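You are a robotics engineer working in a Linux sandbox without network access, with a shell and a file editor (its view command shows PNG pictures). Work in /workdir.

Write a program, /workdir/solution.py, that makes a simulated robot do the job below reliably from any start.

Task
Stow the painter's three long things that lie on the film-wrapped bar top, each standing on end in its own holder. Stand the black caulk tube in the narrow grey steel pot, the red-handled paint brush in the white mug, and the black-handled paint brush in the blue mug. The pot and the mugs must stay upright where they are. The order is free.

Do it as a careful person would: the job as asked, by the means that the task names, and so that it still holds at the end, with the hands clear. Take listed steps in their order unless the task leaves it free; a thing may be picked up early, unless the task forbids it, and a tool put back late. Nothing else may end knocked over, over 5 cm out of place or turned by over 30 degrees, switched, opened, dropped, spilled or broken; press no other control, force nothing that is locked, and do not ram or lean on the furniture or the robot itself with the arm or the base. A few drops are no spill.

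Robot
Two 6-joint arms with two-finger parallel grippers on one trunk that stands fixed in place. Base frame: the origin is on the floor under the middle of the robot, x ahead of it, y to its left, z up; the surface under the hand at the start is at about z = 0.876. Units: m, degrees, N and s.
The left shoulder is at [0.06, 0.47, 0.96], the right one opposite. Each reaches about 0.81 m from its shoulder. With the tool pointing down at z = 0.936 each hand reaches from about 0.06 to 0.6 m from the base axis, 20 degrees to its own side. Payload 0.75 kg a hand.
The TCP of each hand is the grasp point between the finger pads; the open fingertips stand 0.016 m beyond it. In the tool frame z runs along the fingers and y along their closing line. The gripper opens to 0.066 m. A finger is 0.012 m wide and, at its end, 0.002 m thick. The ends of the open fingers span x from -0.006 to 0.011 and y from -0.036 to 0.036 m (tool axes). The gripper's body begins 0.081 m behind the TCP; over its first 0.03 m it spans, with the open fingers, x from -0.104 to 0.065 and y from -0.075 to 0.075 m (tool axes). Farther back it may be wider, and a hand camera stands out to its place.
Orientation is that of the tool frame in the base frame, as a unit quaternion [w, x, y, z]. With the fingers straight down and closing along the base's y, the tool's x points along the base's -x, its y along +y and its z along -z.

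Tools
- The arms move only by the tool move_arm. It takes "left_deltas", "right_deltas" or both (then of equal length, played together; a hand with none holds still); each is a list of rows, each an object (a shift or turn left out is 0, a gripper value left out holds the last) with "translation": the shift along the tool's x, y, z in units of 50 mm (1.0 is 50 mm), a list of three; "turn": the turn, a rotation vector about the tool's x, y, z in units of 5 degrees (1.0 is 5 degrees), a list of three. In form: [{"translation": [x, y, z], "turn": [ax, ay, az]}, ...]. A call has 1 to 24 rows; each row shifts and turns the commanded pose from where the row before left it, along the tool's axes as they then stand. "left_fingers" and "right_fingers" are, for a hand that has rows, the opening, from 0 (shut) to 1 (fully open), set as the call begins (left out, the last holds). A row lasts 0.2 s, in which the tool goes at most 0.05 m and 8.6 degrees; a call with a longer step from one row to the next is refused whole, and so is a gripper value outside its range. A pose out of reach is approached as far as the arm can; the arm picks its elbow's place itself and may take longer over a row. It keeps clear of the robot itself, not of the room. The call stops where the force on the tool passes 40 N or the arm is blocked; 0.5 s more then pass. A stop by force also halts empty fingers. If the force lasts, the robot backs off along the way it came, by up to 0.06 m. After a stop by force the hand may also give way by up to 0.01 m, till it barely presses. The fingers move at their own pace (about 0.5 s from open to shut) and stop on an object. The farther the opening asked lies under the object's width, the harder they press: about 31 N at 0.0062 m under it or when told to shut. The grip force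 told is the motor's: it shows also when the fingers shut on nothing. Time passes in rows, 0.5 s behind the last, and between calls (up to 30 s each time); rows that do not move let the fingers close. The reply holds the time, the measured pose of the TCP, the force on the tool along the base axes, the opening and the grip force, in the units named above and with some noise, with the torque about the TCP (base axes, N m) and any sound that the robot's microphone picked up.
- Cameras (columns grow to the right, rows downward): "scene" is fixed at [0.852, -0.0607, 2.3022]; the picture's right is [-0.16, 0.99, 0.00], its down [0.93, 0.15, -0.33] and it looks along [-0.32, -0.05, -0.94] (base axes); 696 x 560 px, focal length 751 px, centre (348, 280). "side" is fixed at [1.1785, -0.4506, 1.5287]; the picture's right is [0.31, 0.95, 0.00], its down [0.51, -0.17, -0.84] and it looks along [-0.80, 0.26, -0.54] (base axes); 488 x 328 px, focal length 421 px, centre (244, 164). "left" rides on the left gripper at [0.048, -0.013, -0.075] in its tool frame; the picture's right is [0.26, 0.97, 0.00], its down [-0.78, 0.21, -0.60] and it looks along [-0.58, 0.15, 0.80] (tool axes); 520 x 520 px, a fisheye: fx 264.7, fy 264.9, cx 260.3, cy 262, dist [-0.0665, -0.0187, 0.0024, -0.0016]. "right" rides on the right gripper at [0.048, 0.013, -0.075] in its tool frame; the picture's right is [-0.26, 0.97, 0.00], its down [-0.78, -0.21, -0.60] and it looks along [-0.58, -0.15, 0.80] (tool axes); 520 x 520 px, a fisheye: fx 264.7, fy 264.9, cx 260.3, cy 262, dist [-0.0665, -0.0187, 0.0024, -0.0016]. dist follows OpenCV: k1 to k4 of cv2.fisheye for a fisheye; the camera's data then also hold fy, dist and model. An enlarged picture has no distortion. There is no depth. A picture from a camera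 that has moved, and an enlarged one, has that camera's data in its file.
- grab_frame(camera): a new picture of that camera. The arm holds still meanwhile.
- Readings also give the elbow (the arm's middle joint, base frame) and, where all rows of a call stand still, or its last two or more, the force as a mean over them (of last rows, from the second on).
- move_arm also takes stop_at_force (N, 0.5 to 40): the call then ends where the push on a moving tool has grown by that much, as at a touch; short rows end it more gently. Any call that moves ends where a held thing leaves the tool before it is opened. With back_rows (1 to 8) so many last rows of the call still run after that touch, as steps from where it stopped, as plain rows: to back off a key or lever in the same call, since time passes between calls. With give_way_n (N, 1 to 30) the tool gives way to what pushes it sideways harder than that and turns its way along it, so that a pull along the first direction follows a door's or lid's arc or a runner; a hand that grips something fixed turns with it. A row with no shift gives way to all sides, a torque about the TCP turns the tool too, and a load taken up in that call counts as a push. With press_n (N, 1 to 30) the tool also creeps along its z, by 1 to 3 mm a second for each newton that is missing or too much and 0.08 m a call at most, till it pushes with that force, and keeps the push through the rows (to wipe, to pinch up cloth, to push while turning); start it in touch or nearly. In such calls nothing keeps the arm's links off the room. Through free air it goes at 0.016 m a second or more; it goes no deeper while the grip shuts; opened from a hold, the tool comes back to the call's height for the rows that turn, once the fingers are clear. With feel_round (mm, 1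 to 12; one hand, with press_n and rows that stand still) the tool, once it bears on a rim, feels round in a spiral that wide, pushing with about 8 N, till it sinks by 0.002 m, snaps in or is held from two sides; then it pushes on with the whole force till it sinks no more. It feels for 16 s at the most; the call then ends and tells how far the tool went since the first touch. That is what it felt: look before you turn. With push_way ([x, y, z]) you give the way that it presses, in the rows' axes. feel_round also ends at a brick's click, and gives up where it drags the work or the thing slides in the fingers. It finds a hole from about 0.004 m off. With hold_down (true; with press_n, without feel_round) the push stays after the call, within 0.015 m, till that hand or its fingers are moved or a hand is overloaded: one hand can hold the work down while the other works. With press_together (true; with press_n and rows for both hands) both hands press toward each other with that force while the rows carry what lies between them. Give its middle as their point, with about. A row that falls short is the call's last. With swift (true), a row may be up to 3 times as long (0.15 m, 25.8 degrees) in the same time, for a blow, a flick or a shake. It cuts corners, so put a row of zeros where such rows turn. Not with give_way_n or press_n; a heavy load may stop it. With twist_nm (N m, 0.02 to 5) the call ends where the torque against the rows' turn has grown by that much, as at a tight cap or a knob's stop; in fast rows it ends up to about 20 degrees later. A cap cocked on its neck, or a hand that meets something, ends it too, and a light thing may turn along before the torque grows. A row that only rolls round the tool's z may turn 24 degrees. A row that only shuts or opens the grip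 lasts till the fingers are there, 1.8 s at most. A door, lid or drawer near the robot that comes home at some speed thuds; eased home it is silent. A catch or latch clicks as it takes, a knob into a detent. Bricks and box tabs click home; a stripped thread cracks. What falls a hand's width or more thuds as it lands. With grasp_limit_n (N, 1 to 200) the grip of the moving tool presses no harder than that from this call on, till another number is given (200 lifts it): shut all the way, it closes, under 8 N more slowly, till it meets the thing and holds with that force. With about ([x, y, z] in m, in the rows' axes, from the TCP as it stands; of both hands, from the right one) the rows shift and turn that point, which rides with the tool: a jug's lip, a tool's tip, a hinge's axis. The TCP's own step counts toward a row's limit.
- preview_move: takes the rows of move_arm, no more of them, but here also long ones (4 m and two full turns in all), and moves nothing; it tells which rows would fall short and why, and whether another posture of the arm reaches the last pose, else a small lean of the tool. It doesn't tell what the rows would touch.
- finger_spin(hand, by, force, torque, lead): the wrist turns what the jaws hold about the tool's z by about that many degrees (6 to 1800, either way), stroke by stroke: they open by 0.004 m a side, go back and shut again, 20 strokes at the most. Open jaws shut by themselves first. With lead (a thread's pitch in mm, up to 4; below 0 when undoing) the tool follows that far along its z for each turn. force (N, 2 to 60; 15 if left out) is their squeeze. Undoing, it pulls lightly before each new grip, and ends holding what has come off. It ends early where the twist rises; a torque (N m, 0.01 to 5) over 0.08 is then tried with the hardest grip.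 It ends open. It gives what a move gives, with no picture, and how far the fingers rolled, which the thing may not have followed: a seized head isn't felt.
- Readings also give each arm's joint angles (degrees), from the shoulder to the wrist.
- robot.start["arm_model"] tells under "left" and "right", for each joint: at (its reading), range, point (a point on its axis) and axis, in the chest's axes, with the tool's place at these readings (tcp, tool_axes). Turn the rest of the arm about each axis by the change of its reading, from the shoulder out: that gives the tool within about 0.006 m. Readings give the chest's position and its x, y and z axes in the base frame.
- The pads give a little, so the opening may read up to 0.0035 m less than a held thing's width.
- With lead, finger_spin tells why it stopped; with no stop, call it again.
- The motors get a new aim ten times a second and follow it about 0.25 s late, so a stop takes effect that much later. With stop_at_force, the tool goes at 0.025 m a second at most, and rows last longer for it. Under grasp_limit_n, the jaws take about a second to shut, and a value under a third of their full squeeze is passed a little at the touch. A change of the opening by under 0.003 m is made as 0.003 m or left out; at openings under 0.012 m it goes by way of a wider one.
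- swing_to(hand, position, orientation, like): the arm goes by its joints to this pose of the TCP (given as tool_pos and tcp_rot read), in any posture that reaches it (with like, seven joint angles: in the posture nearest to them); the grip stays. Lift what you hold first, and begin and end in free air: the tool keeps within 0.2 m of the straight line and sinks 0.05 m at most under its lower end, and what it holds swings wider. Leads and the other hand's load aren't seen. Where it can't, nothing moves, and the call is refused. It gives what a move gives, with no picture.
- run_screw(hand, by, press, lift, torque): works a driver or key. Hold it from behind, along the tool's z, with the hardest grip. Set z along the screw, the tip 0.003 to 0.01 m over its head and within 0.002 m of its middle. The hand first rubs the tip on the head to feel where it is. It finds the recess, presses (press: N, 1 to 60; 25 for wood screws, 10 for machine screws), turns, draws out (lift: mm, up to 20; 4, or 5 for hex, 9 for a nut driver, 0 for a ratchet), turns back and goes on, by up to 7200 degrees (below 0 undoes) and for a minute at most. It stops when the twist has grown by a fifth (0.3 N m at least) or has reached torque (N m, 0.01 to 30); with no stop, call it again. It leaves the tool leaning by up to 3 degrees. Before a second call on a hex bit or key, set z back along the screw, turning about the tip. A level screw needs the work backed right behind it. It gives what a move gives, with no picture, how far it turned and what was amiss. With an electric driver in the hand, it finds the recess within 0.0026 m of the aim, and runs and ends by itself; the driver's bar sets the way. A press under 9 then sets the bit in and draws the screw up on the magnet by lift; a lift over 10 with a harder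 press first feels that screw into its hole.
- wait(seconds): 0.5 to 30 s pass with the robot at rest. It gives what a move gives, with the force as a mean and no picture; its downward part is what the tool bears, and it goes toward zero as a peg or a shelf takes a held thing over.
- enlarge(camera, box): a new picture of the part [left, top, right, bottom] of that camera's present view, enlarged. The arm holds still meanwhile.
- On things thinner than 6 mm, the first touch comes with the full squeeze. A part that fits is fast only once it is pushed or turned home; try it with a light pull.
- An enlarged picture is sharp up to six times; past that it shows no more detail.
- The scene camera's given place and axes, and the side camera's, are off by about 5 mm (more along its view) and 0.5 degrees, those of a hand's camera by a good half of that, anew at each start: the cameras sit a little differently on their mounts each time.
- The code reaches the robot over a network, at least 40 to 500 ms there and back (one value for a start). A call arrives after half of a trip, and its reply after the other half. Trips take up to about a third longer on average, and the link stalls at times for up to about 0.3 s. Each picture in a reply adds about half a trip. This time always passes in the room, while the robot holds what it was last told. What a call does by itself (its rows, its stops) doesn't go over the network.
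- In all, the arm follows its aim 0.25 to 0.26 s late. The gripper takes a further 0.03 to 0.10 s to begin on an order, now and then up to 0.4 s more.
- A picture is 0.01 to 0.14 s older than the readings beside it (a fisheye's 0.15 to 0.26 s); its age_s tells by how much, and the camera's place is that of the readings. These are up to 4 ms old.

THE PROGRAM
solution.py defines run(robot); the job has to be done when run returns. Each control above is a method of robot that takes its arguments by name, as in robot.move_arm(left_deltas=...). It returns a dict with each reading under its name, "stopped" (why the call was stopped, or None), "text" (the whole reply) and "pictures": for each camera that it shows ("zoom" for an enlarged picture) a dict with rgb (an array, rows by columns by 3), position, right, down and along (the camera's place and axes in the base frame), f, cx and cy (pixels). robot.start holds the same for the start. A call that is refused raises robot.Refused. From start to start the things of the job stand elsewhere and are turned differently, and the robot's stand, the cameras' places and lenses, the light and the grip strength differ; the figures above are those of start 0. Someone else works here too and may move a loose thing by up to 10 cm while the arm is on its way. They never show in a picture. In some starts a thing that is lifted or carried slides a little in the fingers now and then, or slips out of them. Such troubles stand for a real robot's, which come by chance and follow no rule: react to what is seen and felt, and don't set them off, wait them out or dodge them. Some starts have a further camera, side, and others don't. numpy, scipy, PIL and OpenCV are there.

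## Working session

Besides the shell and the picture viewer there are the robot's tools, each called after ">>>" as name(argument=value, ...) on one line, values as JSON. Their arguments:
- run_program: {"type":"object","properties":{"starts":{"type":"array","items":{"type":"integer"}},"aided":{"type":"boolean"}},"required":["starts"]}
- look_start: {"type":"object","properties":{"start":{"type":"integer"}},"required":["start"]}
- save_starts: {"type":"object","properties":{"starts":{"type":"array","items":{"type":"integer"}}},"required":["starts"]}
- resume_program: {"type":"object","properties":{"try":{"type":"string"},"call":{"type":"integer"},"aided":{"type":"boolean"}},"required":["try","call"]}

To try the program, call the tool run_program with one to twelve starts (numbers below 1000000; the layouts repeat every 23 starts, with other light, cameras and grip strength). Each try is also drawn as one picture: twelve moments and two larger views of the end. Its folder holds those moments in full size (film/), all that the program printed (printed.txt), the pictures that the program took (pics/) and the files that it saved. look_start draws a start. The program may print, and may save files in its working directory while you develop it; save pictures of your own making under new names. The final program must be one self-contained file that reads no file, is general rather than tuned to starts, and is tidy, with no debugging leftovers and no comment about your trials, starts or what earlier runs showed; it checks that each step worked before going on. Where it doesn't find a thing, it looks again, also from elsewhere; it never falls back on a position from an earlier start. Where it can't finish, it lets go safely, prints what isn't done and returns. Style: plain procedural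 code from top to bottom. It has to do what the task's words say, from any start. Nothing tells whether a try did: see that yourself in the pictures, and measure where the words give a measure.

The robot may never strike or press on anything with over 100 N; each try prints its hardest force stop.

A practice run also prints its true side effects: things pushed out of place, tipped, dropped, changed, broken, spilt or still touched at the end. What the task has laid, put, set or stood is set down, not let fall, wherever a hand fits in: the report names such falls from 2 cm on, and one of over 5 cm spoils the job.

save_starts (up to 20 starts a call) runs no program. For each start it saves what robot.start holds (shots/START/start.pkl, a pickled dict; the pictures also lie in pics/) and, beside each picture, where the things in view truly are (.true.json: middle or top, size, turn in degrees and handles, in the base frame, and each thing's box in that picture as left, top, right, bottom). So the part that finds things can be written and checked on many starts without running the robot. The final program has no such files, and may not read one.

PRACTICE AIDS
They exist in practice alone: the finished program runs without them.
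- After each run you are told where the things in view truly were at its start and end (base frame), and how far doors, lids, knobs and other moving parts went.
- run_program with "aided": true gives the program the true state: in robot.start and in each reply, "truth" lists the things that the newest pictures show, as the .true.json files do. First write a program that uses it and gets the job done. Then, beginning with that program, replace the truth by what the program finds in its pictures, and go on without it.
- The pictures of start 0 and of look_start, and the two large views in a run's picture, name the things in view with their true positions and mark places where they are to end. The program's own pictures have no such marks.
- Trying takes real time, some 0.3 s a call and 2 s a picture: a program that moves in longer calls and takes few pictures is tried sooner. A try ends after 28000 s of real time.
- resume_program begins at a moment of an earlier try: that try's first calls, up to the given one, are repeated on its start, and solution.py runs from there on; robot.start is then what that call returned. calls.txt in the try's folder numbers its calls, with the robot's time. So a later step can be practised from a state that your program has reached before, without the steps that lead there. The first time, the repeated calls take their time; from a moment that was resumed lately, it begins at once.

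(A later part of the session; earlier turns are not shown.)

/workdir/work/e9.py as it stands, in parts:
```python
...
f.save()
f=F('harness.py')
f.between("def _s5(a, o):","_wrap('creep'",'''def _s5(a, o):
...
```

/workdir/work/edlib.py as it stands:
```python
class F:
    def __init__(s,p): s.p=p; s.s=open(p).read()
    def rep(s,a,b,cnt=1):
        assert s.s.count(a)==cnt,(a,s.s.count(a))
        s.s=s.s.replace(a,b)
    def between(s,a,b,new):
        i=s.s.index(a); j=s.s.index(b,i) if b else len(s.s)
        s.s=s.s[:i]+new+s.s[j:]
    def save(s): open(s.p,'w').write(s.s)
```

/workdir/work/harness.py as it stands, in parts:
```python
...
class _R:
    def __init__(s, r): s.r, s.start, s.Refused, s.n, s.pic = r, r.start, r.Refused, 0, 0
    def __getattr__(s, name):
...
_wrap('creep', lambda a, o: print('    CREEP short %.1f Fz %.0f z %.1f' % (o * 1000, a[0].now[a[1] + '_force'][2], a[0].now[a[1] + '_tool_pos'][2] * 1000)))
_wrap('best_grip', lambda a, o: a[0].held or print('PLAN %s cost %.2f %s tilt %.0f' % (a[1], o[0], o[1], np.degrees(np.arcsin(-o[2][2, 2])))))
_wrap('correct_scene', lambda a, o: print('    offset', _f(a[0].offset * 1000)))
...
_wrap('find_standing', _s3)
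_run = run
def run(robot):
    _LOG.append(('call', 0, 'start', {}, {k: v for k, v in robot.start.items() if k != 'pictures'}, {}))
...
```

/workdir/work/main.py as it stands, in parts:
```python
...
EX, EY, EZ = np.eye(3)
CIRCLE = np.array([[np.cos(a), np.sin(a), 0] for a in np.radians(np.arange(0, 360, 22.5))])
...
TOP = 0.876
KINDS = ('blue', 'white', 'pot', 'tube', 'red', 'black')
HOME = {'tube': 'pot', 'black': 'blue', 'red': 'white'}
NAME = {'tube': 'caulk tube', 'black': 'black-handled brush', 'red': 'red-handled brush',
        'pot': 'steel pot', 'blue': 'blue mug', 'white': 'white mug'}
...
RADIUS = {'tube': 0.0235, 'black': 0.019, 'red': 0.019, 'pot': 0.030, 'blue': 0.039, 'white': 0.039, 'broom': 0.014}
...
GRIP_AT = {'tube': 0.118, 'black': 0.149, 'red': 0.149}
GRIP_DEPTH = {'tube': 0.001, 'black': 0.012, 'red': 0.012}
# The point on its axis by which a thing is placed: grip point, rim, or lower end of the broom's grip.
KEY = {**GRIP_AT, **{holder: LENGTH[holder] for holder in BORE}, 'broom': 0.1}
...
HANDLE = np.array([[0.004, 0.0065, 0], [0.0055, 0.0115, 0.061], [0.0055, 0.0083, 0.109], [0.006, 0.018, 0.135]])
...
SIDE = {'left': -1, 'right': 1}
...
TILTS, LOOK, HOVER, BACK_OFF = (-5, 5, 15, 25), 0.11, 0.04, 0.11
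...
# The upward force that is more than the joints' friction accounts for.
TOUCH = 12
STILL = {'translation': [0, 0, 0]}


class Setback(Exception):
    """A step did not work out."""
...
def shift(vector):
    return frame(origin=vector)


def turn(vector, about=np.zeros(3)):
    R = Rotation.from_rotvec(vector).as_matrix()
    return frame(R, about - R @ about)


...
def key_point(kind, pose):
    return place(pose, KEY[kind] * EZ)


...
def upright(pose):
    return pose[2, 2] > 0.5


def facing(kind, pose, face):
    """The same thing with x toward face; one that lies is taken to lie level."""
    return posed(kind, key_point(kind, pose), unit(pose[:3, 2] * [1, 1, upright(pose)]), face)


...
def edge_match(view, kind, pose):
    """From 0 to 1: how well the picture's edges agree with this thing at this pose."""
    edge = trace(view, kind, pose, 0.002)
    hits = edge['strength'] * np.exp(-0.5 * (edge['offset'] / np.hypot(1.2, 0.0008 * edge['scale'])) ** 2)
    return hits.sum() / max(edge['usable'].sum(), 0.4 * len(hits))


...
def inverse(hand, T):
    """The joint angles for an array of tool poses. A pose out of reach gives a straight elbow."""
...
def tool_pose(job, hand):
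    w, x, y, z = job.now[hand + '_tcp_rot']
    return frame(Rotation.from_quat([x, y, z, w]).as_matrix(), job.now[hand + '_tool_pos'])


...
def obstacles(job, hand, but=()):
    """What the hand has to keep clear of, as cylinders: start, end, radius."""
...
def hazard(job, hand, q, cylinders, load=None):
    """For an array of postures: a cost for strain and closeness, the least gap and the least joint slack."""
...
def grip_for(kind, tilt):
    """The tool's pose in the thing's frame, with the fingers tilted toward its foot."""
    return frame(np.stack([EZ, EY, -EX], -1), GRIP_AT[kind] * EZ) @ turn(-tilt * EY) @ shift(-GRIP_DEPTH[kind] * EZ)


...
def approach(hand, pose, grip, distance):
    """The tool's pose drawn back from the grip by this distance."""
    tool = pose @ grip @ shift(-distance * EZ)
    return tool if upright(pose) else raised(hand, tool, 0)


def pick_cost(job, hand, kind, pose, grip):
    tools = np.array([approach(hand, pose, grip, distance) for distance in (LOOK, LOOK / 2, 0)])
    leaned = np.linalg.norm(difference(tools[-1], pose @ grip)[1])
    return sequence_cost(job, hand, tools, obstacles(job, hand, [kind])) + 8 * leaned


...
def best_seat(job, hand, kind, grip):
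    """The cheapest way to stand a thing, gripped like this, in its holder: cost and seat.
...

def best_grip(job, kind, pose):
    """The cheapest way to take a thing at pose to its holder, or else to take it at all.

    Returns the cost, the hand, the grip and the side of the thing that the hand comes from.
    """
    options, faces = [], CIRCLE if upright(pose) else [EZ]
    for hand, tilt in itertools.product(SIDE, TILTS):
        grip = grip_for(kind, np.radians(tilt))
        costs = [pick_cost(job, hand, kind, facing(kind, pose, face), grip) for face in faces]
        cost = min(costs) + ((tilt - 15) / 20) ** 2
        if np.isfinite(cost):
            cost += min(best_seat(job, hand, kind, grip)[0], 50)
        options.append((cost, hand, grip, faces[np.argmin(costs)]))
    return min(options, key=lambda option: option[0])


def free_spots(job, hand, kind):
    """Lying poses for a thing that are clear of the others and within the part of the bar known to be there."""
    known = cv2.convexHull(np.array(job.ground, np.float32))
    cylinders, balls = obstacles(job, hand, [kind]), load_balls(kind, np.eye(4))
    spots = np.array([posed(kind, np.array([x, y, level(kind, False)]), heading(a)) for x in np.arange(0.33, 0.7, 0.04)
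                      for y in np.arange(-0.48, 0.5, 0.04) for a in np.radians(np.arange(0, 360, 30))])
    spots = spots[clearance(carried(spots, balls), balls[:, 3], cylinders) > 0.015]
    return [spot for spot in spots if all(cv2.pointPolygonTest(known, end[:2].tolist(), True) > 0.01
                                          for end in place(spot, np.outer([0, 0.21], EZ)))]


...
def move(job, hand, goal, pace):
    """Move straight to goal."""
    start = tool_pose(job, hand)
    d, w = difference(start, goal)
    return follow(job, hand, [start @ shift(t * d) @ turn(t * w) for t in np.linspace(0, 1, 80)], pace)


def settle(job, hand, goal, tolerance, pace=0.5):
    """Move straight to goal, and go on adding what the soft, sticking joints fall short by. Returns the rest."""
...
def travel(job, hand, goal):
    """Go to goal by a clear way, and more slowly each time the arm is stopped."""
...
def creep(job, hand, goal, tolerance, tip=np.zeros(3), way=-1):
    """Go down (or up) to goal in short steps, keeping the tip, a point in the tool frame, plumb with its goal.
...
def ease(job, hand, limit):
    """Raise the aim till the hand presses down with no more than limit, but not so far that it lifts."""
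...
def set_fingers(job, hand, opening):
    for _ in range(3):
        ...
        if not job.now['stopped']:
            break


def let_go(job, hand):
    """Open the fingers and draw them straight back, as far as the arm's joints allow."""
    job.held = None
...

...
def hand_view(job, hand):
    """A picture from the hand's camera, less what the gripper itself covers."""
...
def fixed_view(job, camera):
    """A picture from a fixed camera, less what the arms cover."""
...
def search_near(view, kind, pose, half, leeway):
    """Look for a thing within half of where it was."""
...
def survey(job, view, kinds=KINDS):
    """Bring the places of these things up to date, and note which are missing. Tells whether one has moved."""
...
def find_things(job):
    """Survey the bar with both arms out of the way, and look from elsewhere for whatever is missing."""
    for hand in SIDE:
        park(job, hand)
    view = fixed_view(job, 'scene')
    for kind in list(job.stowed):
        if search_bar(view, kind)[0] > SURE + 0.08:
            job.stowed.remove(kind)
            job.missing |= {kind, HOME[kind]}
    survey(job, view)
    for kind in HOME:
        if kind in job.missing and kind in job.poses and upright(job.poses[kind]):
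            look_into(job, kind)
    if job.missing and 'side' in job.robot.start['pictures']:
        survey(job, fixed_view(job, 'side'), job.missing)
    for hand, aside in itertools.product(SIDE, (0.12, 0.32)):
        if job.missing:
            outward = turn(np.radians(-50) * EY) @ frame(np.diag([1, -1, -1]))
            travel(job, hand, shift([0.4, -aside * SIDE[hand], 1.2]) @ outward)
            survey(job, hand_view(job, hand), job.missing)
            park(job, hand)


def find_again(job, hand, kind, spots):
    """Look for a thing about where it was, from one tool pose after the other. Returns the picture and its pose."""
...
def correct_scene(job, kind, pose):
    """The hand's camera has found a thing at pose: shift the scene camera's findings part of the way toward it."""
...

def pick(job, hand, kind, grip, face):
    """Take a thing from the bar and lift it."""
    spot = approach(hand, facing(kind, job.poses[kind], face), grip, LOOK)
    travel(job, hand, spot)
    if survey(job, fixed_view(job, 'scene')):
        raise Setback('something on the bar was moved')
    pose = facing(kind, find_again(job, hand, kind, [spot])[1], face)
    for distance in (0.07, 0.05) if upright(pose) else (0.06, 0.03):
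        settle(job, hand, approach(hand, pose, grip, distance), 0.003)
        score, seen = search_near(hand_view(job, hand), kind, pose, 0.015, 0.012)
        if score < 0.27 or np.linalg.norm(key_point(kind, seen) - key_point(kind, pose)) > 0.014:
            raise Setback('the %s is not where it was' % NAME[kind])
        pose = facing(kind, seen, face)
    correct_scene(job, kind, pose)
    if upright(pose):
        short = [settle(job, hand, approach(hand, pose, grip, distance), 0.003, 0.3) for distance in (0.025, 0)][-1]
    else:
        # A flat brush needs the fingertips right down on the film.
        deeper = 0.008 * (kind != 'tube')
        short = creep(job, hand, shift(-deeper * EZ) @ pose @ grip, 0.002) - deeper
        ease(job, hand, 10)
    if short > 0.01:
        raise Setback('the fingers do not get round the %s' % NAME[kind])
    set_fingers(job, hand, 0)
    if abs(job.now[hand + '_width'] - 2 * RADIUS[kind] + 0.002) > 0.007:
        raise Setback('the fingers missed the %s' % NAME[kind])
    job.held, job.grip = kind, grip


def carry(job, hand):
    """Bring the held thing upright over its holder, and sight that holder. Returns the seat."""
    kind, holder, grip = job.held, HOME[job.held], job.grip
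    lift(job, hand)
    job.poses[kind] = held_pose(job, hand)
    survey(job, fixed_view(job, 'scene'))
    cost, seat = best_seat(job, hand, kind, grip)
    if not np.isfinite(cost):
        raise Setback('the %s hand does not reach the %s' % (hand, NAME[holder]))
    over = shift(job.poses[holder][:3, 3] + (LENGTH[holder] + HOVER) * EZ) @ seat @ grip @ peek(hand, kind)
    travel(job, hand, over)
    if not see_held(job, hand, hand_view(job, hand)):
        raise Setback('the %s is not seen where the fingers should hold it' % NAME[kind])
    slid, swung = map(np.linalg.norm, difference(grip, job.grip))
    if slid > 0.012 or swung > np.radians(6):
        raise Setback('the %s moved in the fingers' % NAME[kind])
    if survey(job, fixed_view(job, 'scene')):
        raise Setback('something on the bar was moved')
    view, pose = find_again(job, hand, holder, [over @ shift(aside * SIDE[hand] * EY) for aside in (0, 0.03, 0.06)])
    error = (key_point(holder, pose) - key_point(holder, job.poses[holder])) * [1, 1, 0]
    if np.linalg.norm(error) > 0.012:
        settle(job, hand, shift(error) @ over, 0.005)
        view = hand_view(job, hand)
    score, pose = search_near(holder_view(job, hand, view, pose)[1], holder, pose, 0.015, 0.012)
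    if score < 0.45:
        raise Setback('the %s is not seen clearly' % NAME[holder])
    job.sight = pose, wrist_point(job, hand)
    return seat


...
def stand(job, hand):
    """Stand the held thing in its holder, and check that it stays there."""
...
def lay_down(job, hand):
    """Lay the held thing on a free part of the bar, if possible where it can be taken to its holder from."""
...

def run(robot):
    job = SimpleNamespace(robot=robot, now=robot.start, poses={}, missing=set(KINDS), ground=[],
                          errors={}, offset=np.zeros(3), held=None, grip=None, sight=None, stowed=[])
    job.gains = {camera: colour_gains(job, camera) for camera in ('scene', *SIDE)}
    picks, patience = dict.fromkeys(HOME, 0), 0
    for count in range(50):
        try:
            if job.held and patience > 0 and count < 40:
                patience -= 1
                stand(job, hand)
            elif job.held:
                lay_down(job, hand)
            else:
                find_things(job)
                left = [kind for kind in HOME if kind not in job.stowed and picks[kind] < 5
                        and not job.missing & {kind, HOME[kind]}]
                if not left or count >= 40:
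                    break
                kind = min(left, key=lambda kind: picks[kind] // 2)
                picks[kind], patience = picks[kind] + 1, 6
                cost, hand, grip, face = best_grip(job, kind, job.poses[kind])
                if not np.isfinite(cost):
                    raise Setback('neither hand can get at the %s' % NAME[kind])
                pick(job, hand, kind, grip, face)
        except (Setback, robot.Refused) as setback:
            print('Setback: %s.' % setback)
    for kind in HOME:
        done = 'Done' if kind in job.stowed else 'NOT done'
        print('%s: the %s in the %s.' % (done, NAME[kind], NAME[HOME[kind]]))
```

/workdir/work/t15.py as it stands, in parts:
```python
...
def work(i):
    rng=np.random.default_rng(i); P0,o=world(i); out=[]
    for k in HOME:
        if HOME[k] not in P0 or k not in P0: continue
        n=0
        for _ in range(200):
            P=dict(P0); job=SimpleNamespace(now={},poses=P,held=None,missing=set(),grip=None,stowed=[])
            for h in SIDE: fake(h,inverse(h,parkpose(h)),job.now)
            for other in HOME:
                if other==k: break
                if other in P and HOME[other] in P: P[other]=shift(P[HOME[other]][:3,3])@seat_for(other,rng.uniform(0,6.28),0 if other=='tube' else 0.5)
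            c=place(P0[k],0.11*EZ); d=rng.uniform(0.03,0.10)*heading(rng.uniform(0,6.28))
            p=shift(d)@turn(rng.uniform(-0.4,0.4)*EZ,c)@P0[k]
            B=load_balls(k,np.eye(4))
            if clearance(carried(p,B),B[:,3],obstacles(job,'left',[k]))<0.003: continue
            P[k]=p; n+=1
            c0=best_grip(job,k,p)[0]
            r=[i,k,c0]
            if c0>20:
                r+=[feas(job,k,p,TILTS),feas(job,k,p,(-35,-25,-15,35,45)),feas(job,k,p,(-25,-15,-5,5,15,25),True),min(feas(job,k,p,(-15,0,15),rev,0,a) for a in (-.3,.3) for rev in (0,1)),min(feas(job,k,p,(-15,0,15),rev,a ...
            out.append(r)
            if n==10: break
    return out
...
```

```bash
cd /workdir/work; export OMP_NUM_THREADS=1; python3 - <<'E'
from edlib import F
f=F('main.py')
f.rep('''# The point on its axis by which''','''# Where the fingers may go instead, just to move it out of a tight spot.
SPARE_AT = {'tube': (0.118, 0.07, 0.165), 'black': (0.149, 0.061), 'red': (0.149, 0.061)}
# The point on its axis by which''')
f.rep('''TOUCH = 12
''','''TOUCH = 12
# The cost of a grip that cannot take a thing to its holder.
DETOUR = 50
''')
f.between('''def best_grip(''','''def free_spots(''','''def best_grip(job, kind, pose):
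    """The cheapest way to take a thing at pose to its holder, or else to take it at all. Ways tried before cost more.

    Returns the cost, the hand, the grip and the side of the thing that the hand comes from.
    """
    def option(hand, grip, extra):
        costs = [pick_cost(job, hand, kind, facing(kind, pose, face), grip) for face in faces]
        repeats = sum(hand == used and np.allclose(grip, tried) for used, tried in job.tried[kind])
        return min(costs) + extra + 0.5 * repeats, hand, grip, faces[np.argmin(costs)]

    options, faces = [], CIRCLE if upright(pose) else [EZ]
    for hand, tilt in itertools.product(SIDE, TILTS):
        cost, _, grip, face = option(hand, grip_for(kind, np.radians(tilt)), ((tilt - 15) / 20) ** 2)
        if np.isfinite(cost):
            cost += min(best_seat(job, hand, kind, grip)[0], DETOUR)
        options.append((cost, hand, grip, face))
    if not upright(pose) and min(cost for cost, *_ in options) > DETOUR / 4:
        for hand, tilt, at, way in itertools.product(SIDE, np.radians(TILTS), SPARE_AT[kind], (0, np.pi)):
            grip = shift(at * EZ) @ turn(way * EX) @ shift(-GRIP_AT[kind] * EZ) @ grip_for(kind, tilt)
            options.append(option(hand, grip, DETOUR + 20 * abs(at - GRIP_AT[kind])))
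    return min(options, key=lambda option: option[0])


''')
f.rep('''min(cost for cost, *_ in options) > DETOUR / 4''','''min(cost for cost, *_ in options) > DETOUR''')
f.between('''def pick(job''','''def carry(''','''def tip_over(job, hand, kind):
    """Roll a brush that stands on its edge so far that it falls flat when the fingers open."""
    tool = tool_pose(job, hand)
    below = tool[:3, 3] * [1, 1, 0] + TOP * EZ
    goals = np.array([shift(0.008 * EZ) @ turn(roll * job.poses[kind][:3, 2], below) @ tool for roll in (-0.6, 0.6)])
    costs = hazard(job, hand, inverse(hand, goals), obstacles(job, hand, [kind]))[0]
    move(job, hand, goals[costs.argmin()], 0.5)
    let_go(job, hand)


def pick(job, hand, kind, grip, face):
    """Take a thing from the bar."""
    spot = approach(hand, facing(kind, job.poses[kind], face), grip, LOOK)
    travel(job, hand, spot)
    if survey(job, fixed_view(job, 'scene')):
        raise Setback('something on the bar was moved')
    pose = facing(kind, find_again(job, hand, kind, [spot])[1], face)
    for distance in (0.07, 0.05) if upright(pose) else (0.06, 0.032):
        settle(job, hand, approach(hand, pose, grip, distance), 0.003)
        view = hand_view(job, hand)
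        _, seen = search_near(view, kind, pose, 0.015, 0.012)
        if edge_match(view, kind, seen) < 0.3 or np.linalg.norm(key_point(kind, seen) - key_point(kind, pose)) > 0.014:
            raise Setback('the %s is not where it was' % NAME[kind])
        pose = facing(kind, seen, face)
    correct_scene(job, kind, pose)
    if upright(pose):
        short = [settle(job, hand, approach(hand, pose, grip, distance), 0.003, 0.3) for distance in (0.025, 0)][-1]
    else:
        # A flat brush needs the fingertips right down on the film.
        deeper = 0.008 * (kind != 'tube')
        short = creep(job, hand, shift(-deeper * EZ) @ pose @ grip, 0.002) - deeper
        ease(job, hand, 10)
    if short > 0.01:
        raise Setback('the fingers do not get round the %s' % NAME[kind])
    set_fingers(job, hand, 0)
    width = job.now[hand + '_width']
    if kind != 'tube' and 0.008 < width < 0.018:
        tip_over(job, hand, kind)
        raise Setback('the %s stood on its edge' % NAME[kind])
    half = RADIUS[kind] if kind == 'tube' else np.interp(grip[2, 3], HANDLE[:, 2], HANDLE[:, 1])
    if abs(width - 2 * half + 0.001) > 0.007:
        raise Setback('the fingers missed the %s' % NAME[kind])
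    job.held, job.grip = kind, grip


''')
f.between('''def run(robot):''','''    for kind in HOME:
        done =''','''def run(robot):
    job = SimpleNamespace(robot=robot, now=robot.start, poses={}, missing=set(KINDS), ground=[], errors={},
                          offset=np.zeros(3), tried={kind: [] for kind in HOME}, held=None, grip=None, sight=None,
                          stowed=[])
    job.gains = {camera: colour_gains(job, camera) for camera in ('scene', *SIDE)}
    patience = 0
    for count in range(STEPS + 10):
        try:
            if job.held and patience > 0 and count < STEPS:
                patience -= 1
                stand(job, hand)
            elif job.held:
                lay_down(job, hand)
            else:
                find_things(job)
                left = [kind for kind in HOME if kind not in job.stowed and len(job.tried[kind]) < PICKS
                        and not job.missing & {kind, HOME[kind]}]
                if not left or count >= STEPS:
                    break
                kind = min(left, key=lambda kind: len(job.tried[kind]) // 2)
                cost, hand, grip, face = best_grip(job, kind, job.poses[kind])
                job.tried[kind].append((hand, grip))
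                patience = STANDS if cost < DETOUR else 0
                if not np.isfinite(cost):
                    raise Setback('neither hand can get at the %s' % NAME[kind])
                pick(job, hand, kind, grip, face)
        except (Setback, robot.Refused) as setback:
            print('Setback: %s.' % setback)
''')
f.rep('''STILL = {''','''# How often a thing is picked up at the most, how often it is offered to its holder each time, and all steps together.
PICKS, STANDS, STEPS = 9, 6, 60
STILL = {''')
f.save()
f=F('harness.py')
f.rep('''_run = run
''','''_cg = colour_gains
def colour_gains(job, camera):
    try: return _cg(job, camera)
    except KeyError: return np.ones(3)
_run = run
''')
f.rep("""print('PLAN %s cost %.2f %s tilt %.0f' % (a[1], o[0], o[1], np.degrees(np.arcsin(-o[2][2, 2])))))""","""print('PLAN %s cost %.2f %s tilt %.0f at %.3f way %.0f' % (a[1], o[0], o[1], np.degrees(np.arcsin(-o[2][2, 2])), o[2][2, 3], o[2][1, 1])))""")
f.rep("""    def __init__(s, r): s.r, s.start, s.Refused, s.n, s.pic = r, r.start, r.Refused, 0, 0""","""    def __init__(s, r): s.r, s.start, s.Refused, s.n, s.pic = r, {'pictures': {}, **r.start}, r.Refused, 0, 0""")
f.save()
E
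sed -i 's/job=SimpleNamespace(now={},poses=P,held=None,missing=set(),grip=None/job=SimpleNamespace(tried={k:[] for k in HOME},now={},poses=P,held=None,missing=set(),grip=None/' t9.py t15.py
(python3 t9.py 0 12 > p0.txt & python3 t9.py 12 23 > p1.txt; wait); cat p0.txt p1.txt | cut -c1-125; python3 t15.py | head -50
```

```text
 0 tube  right c  0.2 (seat 0.1) tilt  15 az  108 lean  -0 | gap 40 35 48 wall 57 room 40 x 0.44 z 1.14 q [ 12  19  89  19  7
 0 black right c  1.6 (seat 0.6) tilt   5 az -160 lean -11 | gap 6 34 41 wall 454 room 23 x 0.40 z 1.18 q [54 42 47 -4 88 54]
 0 red   left  c  0.3 (seat 0.1) tilt  15 az -140 lean -11 | gap 39 41 41 wall 604 room 31 x 0.39 z 1.17 q [ 56  33  65 -13  
 1 tube  right c  0.5 (seat 0.4) tilt  15 az  124 lean  -0 | gap 40 45 48 wall 60 room 42 x 0.49 z 1.14 q [ 24  24  80  18  6
 1 black left  c  1.2 (seat 0.5) tilt   5 az  164 lean -11 | gap 6 26 41 wall 436 room 25 x 0.40 z 1.18 q [51 33 63 -4 81 52]
 1 red   left  c  0.3 (seat 0.2) tilt  15 az -164 lean -11 | gap 39 40 41 wall 604 room 44 x 0.40 z 1.17 q [ 48  17  90 -12  
 2 tube  right c  0.8 (seat 0.7) tilt  15 az  132 lean  -0 | gap 40 42 48 wall 44 room 45 x 0.49 z 1.14 q [ 24  24  80  18  6
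 2 black left  c  1.2 (seat 0.5) tilt   5 az  164 lean -11 | gap 6 26 41 wall 436 room 25 x 0.40 z 1.18 q [51 33 63 -4 81 52]
 2 red   left  c  0.3 (seat 0.2) tilt  15 az -164 lean -11 | gap 39 40 41 wall 604 room 44 x 0.40 z 1.17 q [ 48  17  90 -12  
 3 tube  right c  0.2 (seat 0.1) tilt  15 az  116 lean  -0 | gap 38 39 48 wall 85 room 31 x 0.41 z 1.14 q [ 24  24  80  18  6
 3 black left  c  1.2 (seat 0.5) tilt   5 az  164 lean -11 | gap 6 26 41 wall 436 room 25 x 0.40 z 1.18 q [51 33 63 -4 81 52]
 3 red   left  c  0.3 (seat 0.2) tilt  15 az -164 lean -11 | gap 39 40 41 wall 604 room 44 x 0.40 z 1.17 q [ 48  17  90 -12  
 4 tube  right c  1.0 (seat 0.5) tilt  15 az  132 lean  -0 | gap 7 27 48 wall 145 room 29 x 0.45 z 1.14 q [ 34  35  62  16  7
 4 black left  c  0.6 (seat 0.2) tilt  15 az  176 lean -11 | gap 6 31 41 wall 407 room 36 x 0.39 z 1.18 q [ 46  14  95 -12  6
 4 red   left  c  0.3 (seat 0.2) tilt  15 az -152 lean -11 | gap 39 40 41 wall 604 room 37 x 0.40 z 1.17 q [ 37   5 108 -11  
 5 tube  right c  0.5 (seat 0.1) tilt  15 az  116 lean  -0 | gap 7 23 48 wall 151 room 32 x 0.45 z 1.14 q [ 12  19  89  19  7
 5 black right c  1.6 (seat 0.6) tilt   5 az -160 lean -11 | gap 6 32 41 wall 454 room 23 x 0.40 z 1.18 q [54 42 47 -4 88 54]
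 5 red   left  c  0.3 (seat 0.1) tilt  15 az -172 lean -11 | gap 39 37 41 wall 604 room 36 x 0.40 z 1.17 q [ 56  33  65 -13  
 6 tube  right c  1.3 (seat 1.1) tilt  15 az  140 lean  -0 | gap 40 38 48 wall 47 room 34 x 0.49 z 1.14 q [ 34  35  62  16  7
 6 black left  c  0.6 (seat 0.2) tilt  15 az  176 lean -11 | gap 6 31 41 wall 407 room 36 x 0.39 z 1.18 q [ 46  14  95 -12  6
 6 red   left  c  0.3 (seat 0.2) tilt  15 az -152 lean -11 | gap 39 37 41 wall 604 room 36 x 0.40 z 1.17 q [ 37   5 107 -11  
 7 tube  right c  1.4 (seat 1.1) tilt  15 az  140 lean  -0 | gap 40 42 48 wall 19 room 34 x 0.49 z 1.14 q [ 34  35  62  16  7
 7 black left  c  1.4 (seat 0.2) tilt   5 az -176 lean -11 | gap 38 41 41 wall 395 room 7 x 0.41 z 1.18 q [ 52  48  37  -3  9
 7 red   left  c  1.3 (seat 0.2) tilt  15 az -152 lean -11 | gap 25 34 41 wall 474 room 8 x 0.45 z 1.17 q [ 42  44  45 -11 10
 8 tube  right c  0.7 (seat 0.5) tilt  15 az  124 lean  -0 | gap 40 41 48 wall 74 room 29 x 0.48 z 1.14 q [ 34  35  62  16  7
 8 black left  c  0.6 (seat 0.2) tilt  15 az  176 lean -11 | gap 6 31 41 wall 407 room 36 x 0.39 z 1.18 q [ 46  14  95 -12  6
 8 red   left  c  0.3 (seat 0.2) tilt  15 az -152 lean -11 | gap 39 40 41 wall 604 room 37 x 0.40 z 1.17 q [ 37   5 108 -11  
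 9 tube  right c  1.4 (seat 0.3) tilt  25 az  120 lean  -0 | gap 37 45 51 wall 71 room 18 x 0.53 z 1.15 q [ 21  50  36  26  8
 9 black left  c  3.7 (seat 3.2) tilt  25 az  168 lean  11 | gap 39 23 41 wall 396 room 22 x 0.51 z 1.18 q [ 36  42  51  20  
 9 red   left  c  0.2 (seat 0.1) tilt  15 az -132 lean -11 | gap 39 41 41 wall 603 room 41 x 0.48 z 1.17 q [35 25 78 -9 65 38
10 tube  right c  1.0 (seat 0.8) tilt  15 az  132 lean  -0 | gap 34 43 48 wall 11 room 34 x 0.49 z 1.14 q [ 34  35  62  16  7
10 black left  c  1.4 (seat 0.2) tilt   5 az -176 lean -11 | gap 31 42 41 wall 395 room 3 x 0.42 z 1.18 q [ 50  47  38  -2  9
10 red   left  c  0.3 (seat 0.2) tilt  15 az -152 lean -11 | gap 39 36 41 wall 604 room 36 x 0.40 z 1.17 q [ 37   5 107 -11  
11 tube  right c  0.8 (seat 0.3) tilt  15 az  128 lean  -0 | gap 7 29 48 wall 148 room 29 x 0.45 z 1.14 q [ 29  29  72  17  7
11 black left  c  0.8 (seat 0.4) tilt  15 az  168 lean -11 | gap 6 31 41 wall 408 room 26 x 0.39 z 1.18 q [ 51  21  85 -13  6
11 red   left  c  0.3 (seat 0.2) tilt  15 az -160 lean -11 | gap 39 39 41 wall 604 room 42 x 0.40 z 1.17 q [ 43  11 100 -12  
12 tube  right c  0.7 (seat 0.2) tilt  15 az  124 lean  -0 | gap 7 28 48 wall 150 room 30 x 0.45 z 1.14 q [ 24  24  80  18  6
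12 black left  c  1.2 (seat 0.5) tilt   5 az  164 lean -11 | gap 6 26 41 wall 436 room 25 x 0.40 z 1.18 q [51 33 63 -4 81 52]
12 red   left  c  0.3 (seat 0.2) tilt  15 az -164 lean -11 | gap 39 40 41 wall 604 room 44 x 0.40 z 1.17 q [ 48  17  90 -12  
13 tube  right c  0.7 (seat 0.2) tilt  15 az  124 lean  -0 | gap 7 28 48 wall 150 room 30 x 0.45 z 1.14 q [ 24  24  80  18  6
13 black left  c  1.2 (seat 0.5) tilt   5 az  164 lean -11 | gap 6 26 41 wall 436 room 25 x 0.40 z 1.18 q [51 33 63 -4 81 52]
13 red   left  c  0.3 (seat 0.2) tilt  15 az -164 lean -11 | gap 39 40 41 wall 604 room 44 x 0.40 z 1.17 q [ 48  17  90 -12  
14 tube  right c  0.8 (seat 0.3) tilt  15 az  128 lean  -0 | gap 7 29 48 wall 148 room 29 x 0.45 z 1.14 q [ 29  29  72  17  7
14 black left  c  0.8 (seat 0.4) tilt  15 az  168 lean -11 | gap 6 31 41 wall 408 room 26 x 0.39 z 1.18 q [ 51  21  85 -13  6
14 red   left  c  0.3 (seat 0.2) tilt  15 az -160 lean -11 | gap 39 39 41 wall 604 room 42 x 0.40 z 1.17 q [ 43  11 100 -12  
15 tube  right c  0.3 (seat 0.2) tilt  15 az  120 lean  -0 | gap 40 42 48 wall 20 room 43 x 0.49 z 1.14 q [ 24  24  80  18  6
15 black left  c  1.2 (seat 0.5) tilt   5 az  164 lean -11 | gap 6 26 41 wall 436 room 25 x 0.40 z 1.18 q [51 33 63 -4 81 52]
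15 red   left  c  0.3 (seat 0.2) tilt  15 az -164 lean -11 | gap 39 39 41 wall 604 room 44 x 0.40 z 1.17 q [ 48  17  91 -12  
16 tube  right c  0.6 (seat 0.4) tilt  15 az  124 lean  -0 | gap 40 41 48 wall 86 room 35 x 0.53 z 1.14 q [ 21  34  63  17  7
16 black left  c  2.6 (seat 0.8) tilt  -5 az  164 lean -11 | gap 5 32 41 wall 436 room 16 x 0.43 z 1.17 q [44 44 44  4 90 44]
16 red   left  c  1.0 (seat 0.2) tilt   5 az -152 lean -11 | gap 30 44 41 wall 653 room 7 x 0.40 z 1.17 q [ 34  16  92  -1  7
17 tube  right c  0.7 (seat 0.2) tilt  15 az  124 lean  -0 | gap 7 28 48 wall 150 room 30 x 0.45 z 1.14 q [ 24  24  80  18  6
17 black left  c  1.2 (seat 0.5) tilt   5 az  164 lean -11 | gap 6 26 41 wall 436 room 25 x 0.40 z 1.18 q [51 33 63 -4 81 52]
17 red   left  c  0.3 (seat 0.2) tilt  15 az -164 lean -11 | gap 39 39 41 wall 604 room 44 x 0.40 z 1.17 q [ 48  17  91 -12  
18 tube  right c  1.3 (seat 1.0) tilt  15 az  136 lean  -0 | gap 40 40 48 wall 41 room 34 x 0.49 z 1.14 q [ 34  35  62  16  7
18 black left  c  0.6 (seat 0.2) tilt  15 az  176 lean -11 | gap 6 31 41 wall 407 room 36 x 0.39 z 1.18 q [ 46  14  95 -12  6
18 red   left  c  0.3 (seat 0.2) tilt  15 az -152 lean -11 | gap 39 40 41 wall 604 room 37 x 0.40 z 1.17 q [ 37   5 108 -11  
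19 tube  right c  0.5 (seat 0.3) tilt  15 az  120 lean  -0 | gap 26 41 48 wall 29 room 30 x 0.49 z 1.14 q [ 34  35  62  16  7
19 black left  c  1.3 (seat 0.2) tilt   5 az -176 lean -11 | gap 38 44 41 wall 421 room 10 x 0.46 z 1.18 q [ 45  46  41  -3  
19 red   left  c  0.9 (seat 0.2) tilt   5 az -148 lean -11 | gap 31 46 41 wall 632 room 10 x 0.36 z 1.17 q [ 23   2 112  -2  
20 tube  right c  0.5 (seat 0.3) tilt  15 az  120 lean  -0 | gap 33 42 48 wall 143 room 27 x 0.47 z 1.14 q [ 24  24  80  18  
20 black right c  3.4 (seat 3.3) tilt  15 az -116 lean  11 | gap 39 35 41 wall 317 room 17 x 0.38 z 1.17 q [ 48  23  81   9  
20 red   left  c  0.4 (seat 0.2) tilt  15 az -164 lean -11 | gap 39 35 41 wall 469 room 34 x 0.46 z 1.17 q [ 37  35  60  13  
21 tube  right c  0.7 (seat 0.5) tilt  15 az  124 lean  -0 | gap 40 46 48 wall 56 room 31 x 0.49 z 1.14 q [ 34  35  62  16  7
21 black left  c  0.6 (seat 0.2) tilt  15 az  176 lean -11 | gap 6 31 41 wall 407 room 36 x 0.39 z 1.18 q [ 46  14  95 -12  6
21 red   left  c  0.3 (seat 0.2) tilt  15 az -152 lean -11 | gap 39 40 41 wall 604 room 37 x 0.40 z 1.17 q [ 37   5 108 -11  
22 tube no holder
22 black left  c  0.6 (seat 0.2) tilt  15 az  176 lean -11 | gap 6 27 41 wall 410 room 36 x 0.39 z 1.18 q [ 46  14  95 -12  6
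22 red   left  c  0.3 (seat 0.2) tilt  15 az -152 lean -11 | gap 39 37 41 wall 604 room 36 x 0.40 z 1.17 q [ 37   5 107 -11  
tube 220 inf 2 noseat 5 >20 7
black 230 inf 8 noseat 10 >20 18
red 230 inf 2 noseat 14 >20 16
[1, 'black'] [53.3  inf  inf  inf  3.6  1.1]
[2, 'black'] [52.4  inf  6.4  6.4  1.1  0.4]
[4, 'black'] [52.8  inf  inf  inf  4.9  1. ]
[6, 'black'] [inf inf inf inf 4.8 0.5]
[6, 'black'] [inf inf inf inf 1.1 inf]
[6, 'black'] [52.3  inf  inf  inf  5.   0.3]
[6, 'red'] [inf inf 2.2 inf 1.  0.4]
[7, 'black'] [52.8  inf  inf  inf  1.   0.9]
[7, 'red'] [52.7  inf  inf  inf  inf  1. ]
[7, 'red'] [52.   inf  inf  inf  2.4  0.4]
[8, 'black'] [inf inf inf inf 5.5 inf]
[8, 'black'] [inf inf inf inf 5.3 inf]
[8, 'black'] [52.1  inf  inf  inf  5.3  0.3]
[9, 'tube'] [52.1  inf  inf  inf  inf  1.6]
[9, 'tube'] [inf inf inf inf  3. inf]
[9, 'tube'] [inf inf inf inf 3.5 inf]
[11, 'black'] [52.2  inf  inf  inf  3.6  0.4]
[11, 'black'] [52.   inf  inf  inf  0.9  0.2]
[12, 'black'] [inf inf inf inf inf 0.2]
[13, 'black'] [inf inf inf inf inf 0.2]
[14, 'tube'] [51.3  inf  1.2  1.3  0.7  0.4]
[14, 'tube'] [51.7  inf  inf  inf  1.3  0.7]
[14, 'tube'] [51.5  inf  1.5  1.5  0.8  0.5]
[15, 'red'] [55.4  5.4  0.3  0.7  0.5  0.7]
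[16, 'red'] [50.2  inf  0.7  0.2  0.4  0.2]
[16, 'red'] [50.2  inf  2.6  0.2  0.4  0.2]
[16, 'red'] [52.1  inf  inf  inf  0.6  0.4]
[16, 'red'] [50.2  inf  inf  0.2  0.4  0.2]
[16, 'red'] [52.4  inf  inf  inf  1.1  0.8]
[16, 'red'] [50.2  inf  inf  0.2  0.4  0.2]
[17, 'black'] [inf inf inf inf 4.3 5.9]
[18, 'black'] [inf inf inf inf 0.9 1. ]
[18, 'red'] [inf inf inf inf inf inf]
[19, 'black'] [51.3  inf  inf  1.3  1.1  0.4]
[19, 'red'] [50.2  inf  4.8  0.2  0.3  0.2]
[19, 'red'] [52.1  inf  inf  inf  inf  0.5]
[19, 'red'] [51.2  inf  1.4  1.2  0.4  0.2]
[20, 'tube'] [52.   inf  inf  inf  inf  1.1]
[20, 'red'] [53.4  inf  inf  inf  inf  2.4]
[20, 'red'] [52.1  inf  6.   4.4  1.9  1.1]
[21, 'black'] [52.2  inf  inf  inf  5.3  0.4]
```

```bash
cd /workdir/work; export OMP_NUM_THREADS=1; python3 - <<'E'
from edlib import F
f=F('main.py')
f.rep("""'black': (0.149, 0.061), 'red': (0.149, 0.061)}""","""'black': (0.149, 0.061, 0.19), 'red': (0.149, 0.061, 0.19)}""")
f.save()
E
python3 t15.py | head -3; cat main.py harness.py > ../solution.py; sed -n 112,120p ../runs/021_start112/calls.txt | cut -c1-150;  sed -n 175,190p ../runs/021_start6/calls.txt | cut -c1-150
```

```text
tube 220 inf 2 noseat 5 >20 7
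black 230 inf 2 noseat 16 >20 18
red 230 inf 0 noseat 16 >20 16
112 166.6 s move_arm
113 168.3 s move_arm
114 170.6 s move_arm
115 172.9 s move_arm
116 174.9 s move_arm
117 179.2 s move_arm
118 179.4 s grab_frame
119 182.8 s grab_frame
120 188.0 s move_arm
175 273.9 s grab_frame
176 276.7 s move_arm
177 276.9 s grab_frame
178 282.8 s move_arm
179 283.9 s move_arm
180 284.1 s grab_frame
181 288.2 s grab_frame
182 292.0 s grab_frame
```

>>> resume_program(try="021_start112", call=117, aided=true)

```text
start 112: the program ran to its end; ended at 1169 s after 438 calls; force stops 0; side effects: none; picture: runs/023_start112/film.png
truly, at the start (base frame, m): latex caulk tube middle [0.49, -0.241, 0.903], turned 90.0 degrees; stick pot top [0.572, -0.333, 0.88], turned -128.0 degrees; sash brush middle [0.472, 0.067, 0.895], turned 86.0 degrees; mug top [0.49, 0.307, 0.883], turned 0.0 degrees; paint brush middle [0.385, -0.031, 0.895], turned -100.0 degrees; mug top [0.6, 0.06, 0.892], turned 0.0 degrees; mug middle [0.508, 0.307, 0.923], turned 0.0 degrees; stirrer pot middle [0.572, -0.333, 0.926], turned -128.0 degrees; mug middle [0.617, 0.06, 0.933], turned 0.0 degrees
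truly, at the end (base frame, m): latex caulk tube middle [0.572, -0.332, 1.02], turned -81.0 degrees; stick pot top [0.571, -0.332, 0.88], turned -128.0 degrees; sash brush middle [0.512, 0.329, 0.983], turned 44.0 degrees; mug top [0.49, 0.307, 0.883], turned 0.0 degrees; paint brush middle [0.581, 0.033, 0.991], turned -123.0 degrees; mug top [0.6, 0.06, 0.892], turned 0.0 degrees; mug middle [0.508, 0.307, 0.923], turned 0.0 degrees
8 [569.,-325.,996.] ax[-0.001,0.005,1.]
  #384 picture left
    held red True 0.81/0.81 tcp in thing [9.5,1.1,152.6] tilt 8.2 side 0.9 foot [487.,305.9,1026.4] ax [0.098,0.109,0.989]
  #385 picture scene
    near pot 0.57 [567.,-324.,981.] ax[-0.012,-0.003,1.]
    bar tube 0.27 [706.,264.,903.] ax[-0.812,0.582,-0.031]
    bar tube 0.49 [569.,-325.,996.] ax[-0.002,0.004,1.]
  #386 picture left
    near white 0.71 [488.,313.,989.] ax[-0.082,0.105,0.991]
    near white 0.73 [488.,310.,985.] ax[-0.014,-0.07,0.997]
    CREEP short 2.4 Fz 4 z 1159.0
  #392 picture left
    in_place (0.129, 0.2) True n 19 median 0.22 mm
    SIGHT 0.68 holder [489.,308.,986.] ax[-0.013,-0.07,0.997] moved [0.6,-1.4,0.] foot in holder [-7.4,-5.3,116.] ax [0.147,0.126,0.981]
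    CREEP short -2.6 Fz 4 z 1105.3
  #398 picture left
    in_place (0.129, 0.2) True n 19 median 0.22 mm
    SIGHT 0.57 holder [489.,303.,985.] ax[-0.013,-0.069,0.998] moved [0.7,-0.7,-1.4] foot in holder [-8.8,-4.1,63.5] ax [0.153,0.118,0.981]
    CREEP short 8.6 Fz 15 z 1042.7
    EASE z 1043.2 Fz 1
  #413 t1083 left rows 4 {'left_fingers': 1} pos [497.,300.9,1041.3] F [-3.,6.,-1.] w 0.0659  
  #415 picture left
    near white 0.57 [491.,295.,988.] ax[-0.019,-0.044,0.999]
    STAND red thing 0.82 foot [-14.6,-13.3,4.7] lean 31
  #417 picture scene
    bar black 0.44 [731.,162.,892.] ax[0.635,-0.772,0.024]
    bar red 0.37 [469.,299.,892.] ax[-0.844,-0.537,-0.021]
    near pot 0.58 [567.,-324.,981.] ax[-0.012,-0.002,1.]
    bar tube 0.23 [252.,510.,903.] ax[-0.,1.,-0.002]
    bar tube 0.48 [569.,-325.,996.] ax[-0.003,0.003,1.]
  #421 picture left
    bar tube 0.37 [613.,-450.,902.] ax[-0.276,0.96,0.046]
    bar tube 0.53 [553.,-311.,995.] ax[-0.008,-0.,1.]
  #425 picture left
    bar tube 0.14 [782.,-176.,903.] ax[0.998,0.016,0.066]
    bar tube 0.18 [614.,87.,997.] ax[0.005,0.005,1.]
  #430 picture right
    bar tube 0.19 [678.,438.,901.] ax[0.029,0.99,-0.139]
    bar tube 0.70 [564.,-327.,996.] ax[0.015,0.015,1.]
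  #436 picture right
    bar tube 0.31 [674.,605.,902.] ax[-0.06,0.998,0.02]
    bar tube 0.48 [563.,-327.,998.] ax[-0.001,-0.002,1.]
NOT done: the caulk tube in the steel pot.
Done: the black-handled brush in the blue mug.
Done: the red-handled brush in the white mug.
END latex caulk tube [0.572, -0.332, 1.02] tilt 0 [0.88, 1.16]
END sash brush [0.512, 0.329, 0.983] tilt 59 [0.883, 1.083]
END paint brush [0.581, 0.033, 0.991] tilt 59 [0.892, 1.09]
END mug [0.508, 0.307, 0.923] tilt 0 [0.876, 0.971]
```

>>> resume_program(try="021_start6", call=179, aided=true)

```text
start 6: the program ran to its end; ended at 2222 s after 585 calls; force stops 0; side effects: stick pot tipped; stick pot was pushed out of place; picture: runs/024_start6/film.png
truly, at the start (base frame, m): latex caulk tube middle [0.49, -0.141, 0.903], turned 90.0 degrees; stick pot top [0.638, -0.283, 0.88], turned -113.0 degrees; sash brush middle [0.442, 0.25, 0.895], turned 180.0 degrees; paint brush middle [0.439, 0.17, 0.895], turned -180.0 degrees; mug top [0.6, 0.16, 0.892], turned 0.0 degrees; mug middle [0.508, 0.407, 0.923], turned 0.0 degrees; mug middle [0.617, 0.16, 0.933], turned 0.0 degrees; stirrer pot middle [0.638, -0.283, 0.926], turned -113.0 degrees
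truly, at the end (base frame, m): latex caulk tube middle [1.003, -0.181, 0.804], turned -76.0 degrees; stick pot top [0.864, -0.209, 0.812], turned 103.0 degrees; sash brush middle [0.612, 0.301, 0.892], turned -146.0 degrees; mug top [0.49, 0.407, 0.883], turned 0.0 degrees; paint brush middle [0.628, 0.156, 0.993], turned -3.0 degrees; mug top [0.6, 0.16, 0.892], turned 0.0 degrees
.] ax[-0.,0.001,1.]
  #532 picture left
    near pot 0.71 [578.,180.,991.] ax[-0.113,0.046,0.993]
    STAND tube thing 0.09 foot [-1.7,2.6,4.7] lean 3
  #538 picture left
    bar tube 0.23 [685.,369.,902.] ax[0.042,-0.998,0.037]
    bar black 0.38 [711.,214.,892.] ax[-0.027,-1.,0.013]
    bar tube 0.10 [680.,463.,997.] ax[0.001,-0.001,1.]
  #544 picture left
    bar tube 0.17 [732.,93.,903.] ax[-0.814,0.581,-0.013]
    bar black 0.40 [705.,63.,892.] ax[0.616,-0.787,0.038]
    bar tube 0.14 [580.,-450.,998.] ax[0.005,0.002,1.]
  #549 picture right
    bar tube 0.24 [705.,246.,903.] ax[-0.645,-0.764,-0.021]
    bar black 0.37 [734.,51.,892.] ax[-0.031,-0.996,0.083]
    bar tube 0.14 [691.,667.,998.] ax[0.,-0.001,1.]
  #554 picture right
    bar tube 0.34 [688.,676.,902.] ax[-0.075,0.995,0.061]
    bar black 0.53 [670.,174.,892.] ax[-0.455,-0.884,0.105]
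    bar tube 0.17 [685.,687.,997.] ax[0.,-0.001,1.]
PLAN red cost inf left tilt -5 at 0.148 way 1
Setback: neither hand can get at the red-handled brush.
  #557 picture scene
    near black 0.32 [651.,148.,892.] ax[-0.525,-0.851,0.015]
    bar tube 0.23 [797.,-498.,903.] ax[-0.01,-0.978,0.208]
    bar black 0.40 [577.,455.,892.] ax[-0.722,0.692,-0.009]
    bar tube 0.13 [784.,-188.,997.] ax[-0.,0.001,1.]
  #560 picture left
    near pot 0.72 [578.,179.,991.] ax[-0.112,0.042,0.993]
    STAND tube thing 0.08 foot [-2.2,2.1,8.2] lean 0
  #566 picture left
    bar tube 0.25 [686.,369.,902.] ax[0.052,-0.997,0.057]
    bar black 0.40 [711.,214.,892.] ax[-0.031,-0.999,0.016]
    bar tube 0.10 [679.,462.,997.] ax[0.001,-0.002,1.]
  #572 picture left
    bar tube 0.17 [732.,93.,903.] ax[-0.808,0.589,-0.016]
    bar black 0.50 [706.,62.,892.] ax[0.611,-0.791,0.014]
    bar tube 0.13 [579.,-443.,998.] ax[0.006,0.003,1.]
  #577 picture right
    bar tube 0.25 [708.,249.,903.] ax[-0.666,-0.746,-0.]
    bar black 0.47 [732.,64.,892.] ax[-0.034,-0.995,0.092]
    bar tube 0.13 [693.,668.,998.] ax[-0.,-0.001,1.]
  #583 picture right
    bar tube 0.35 [689.,668.,902.] ax[-0.059,0.997,0.04]
    bar black 0.58 [670.,178.,892.] ax[-0.471,-0.873,0.125]
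    bar tube 0.10 [630.,403.,997.] ax[-0.003,0.001,1.]
NOT done: the caulk tube in the steel pot.
NOT done: the black-handled brush in the blue mug.
NOT done: the red-handled brush in the white mug.
END latex caulk tube [1.003, -0.181, 0.804] tilt 94 [0.762, 0.845]
END sash brush [0.612, 0.301, 0.892] tilt 1 [0.882, 0.903]
END paint brush [0.628, 0.156, 0.993] tilt 62 [0.891, 1.094]
```

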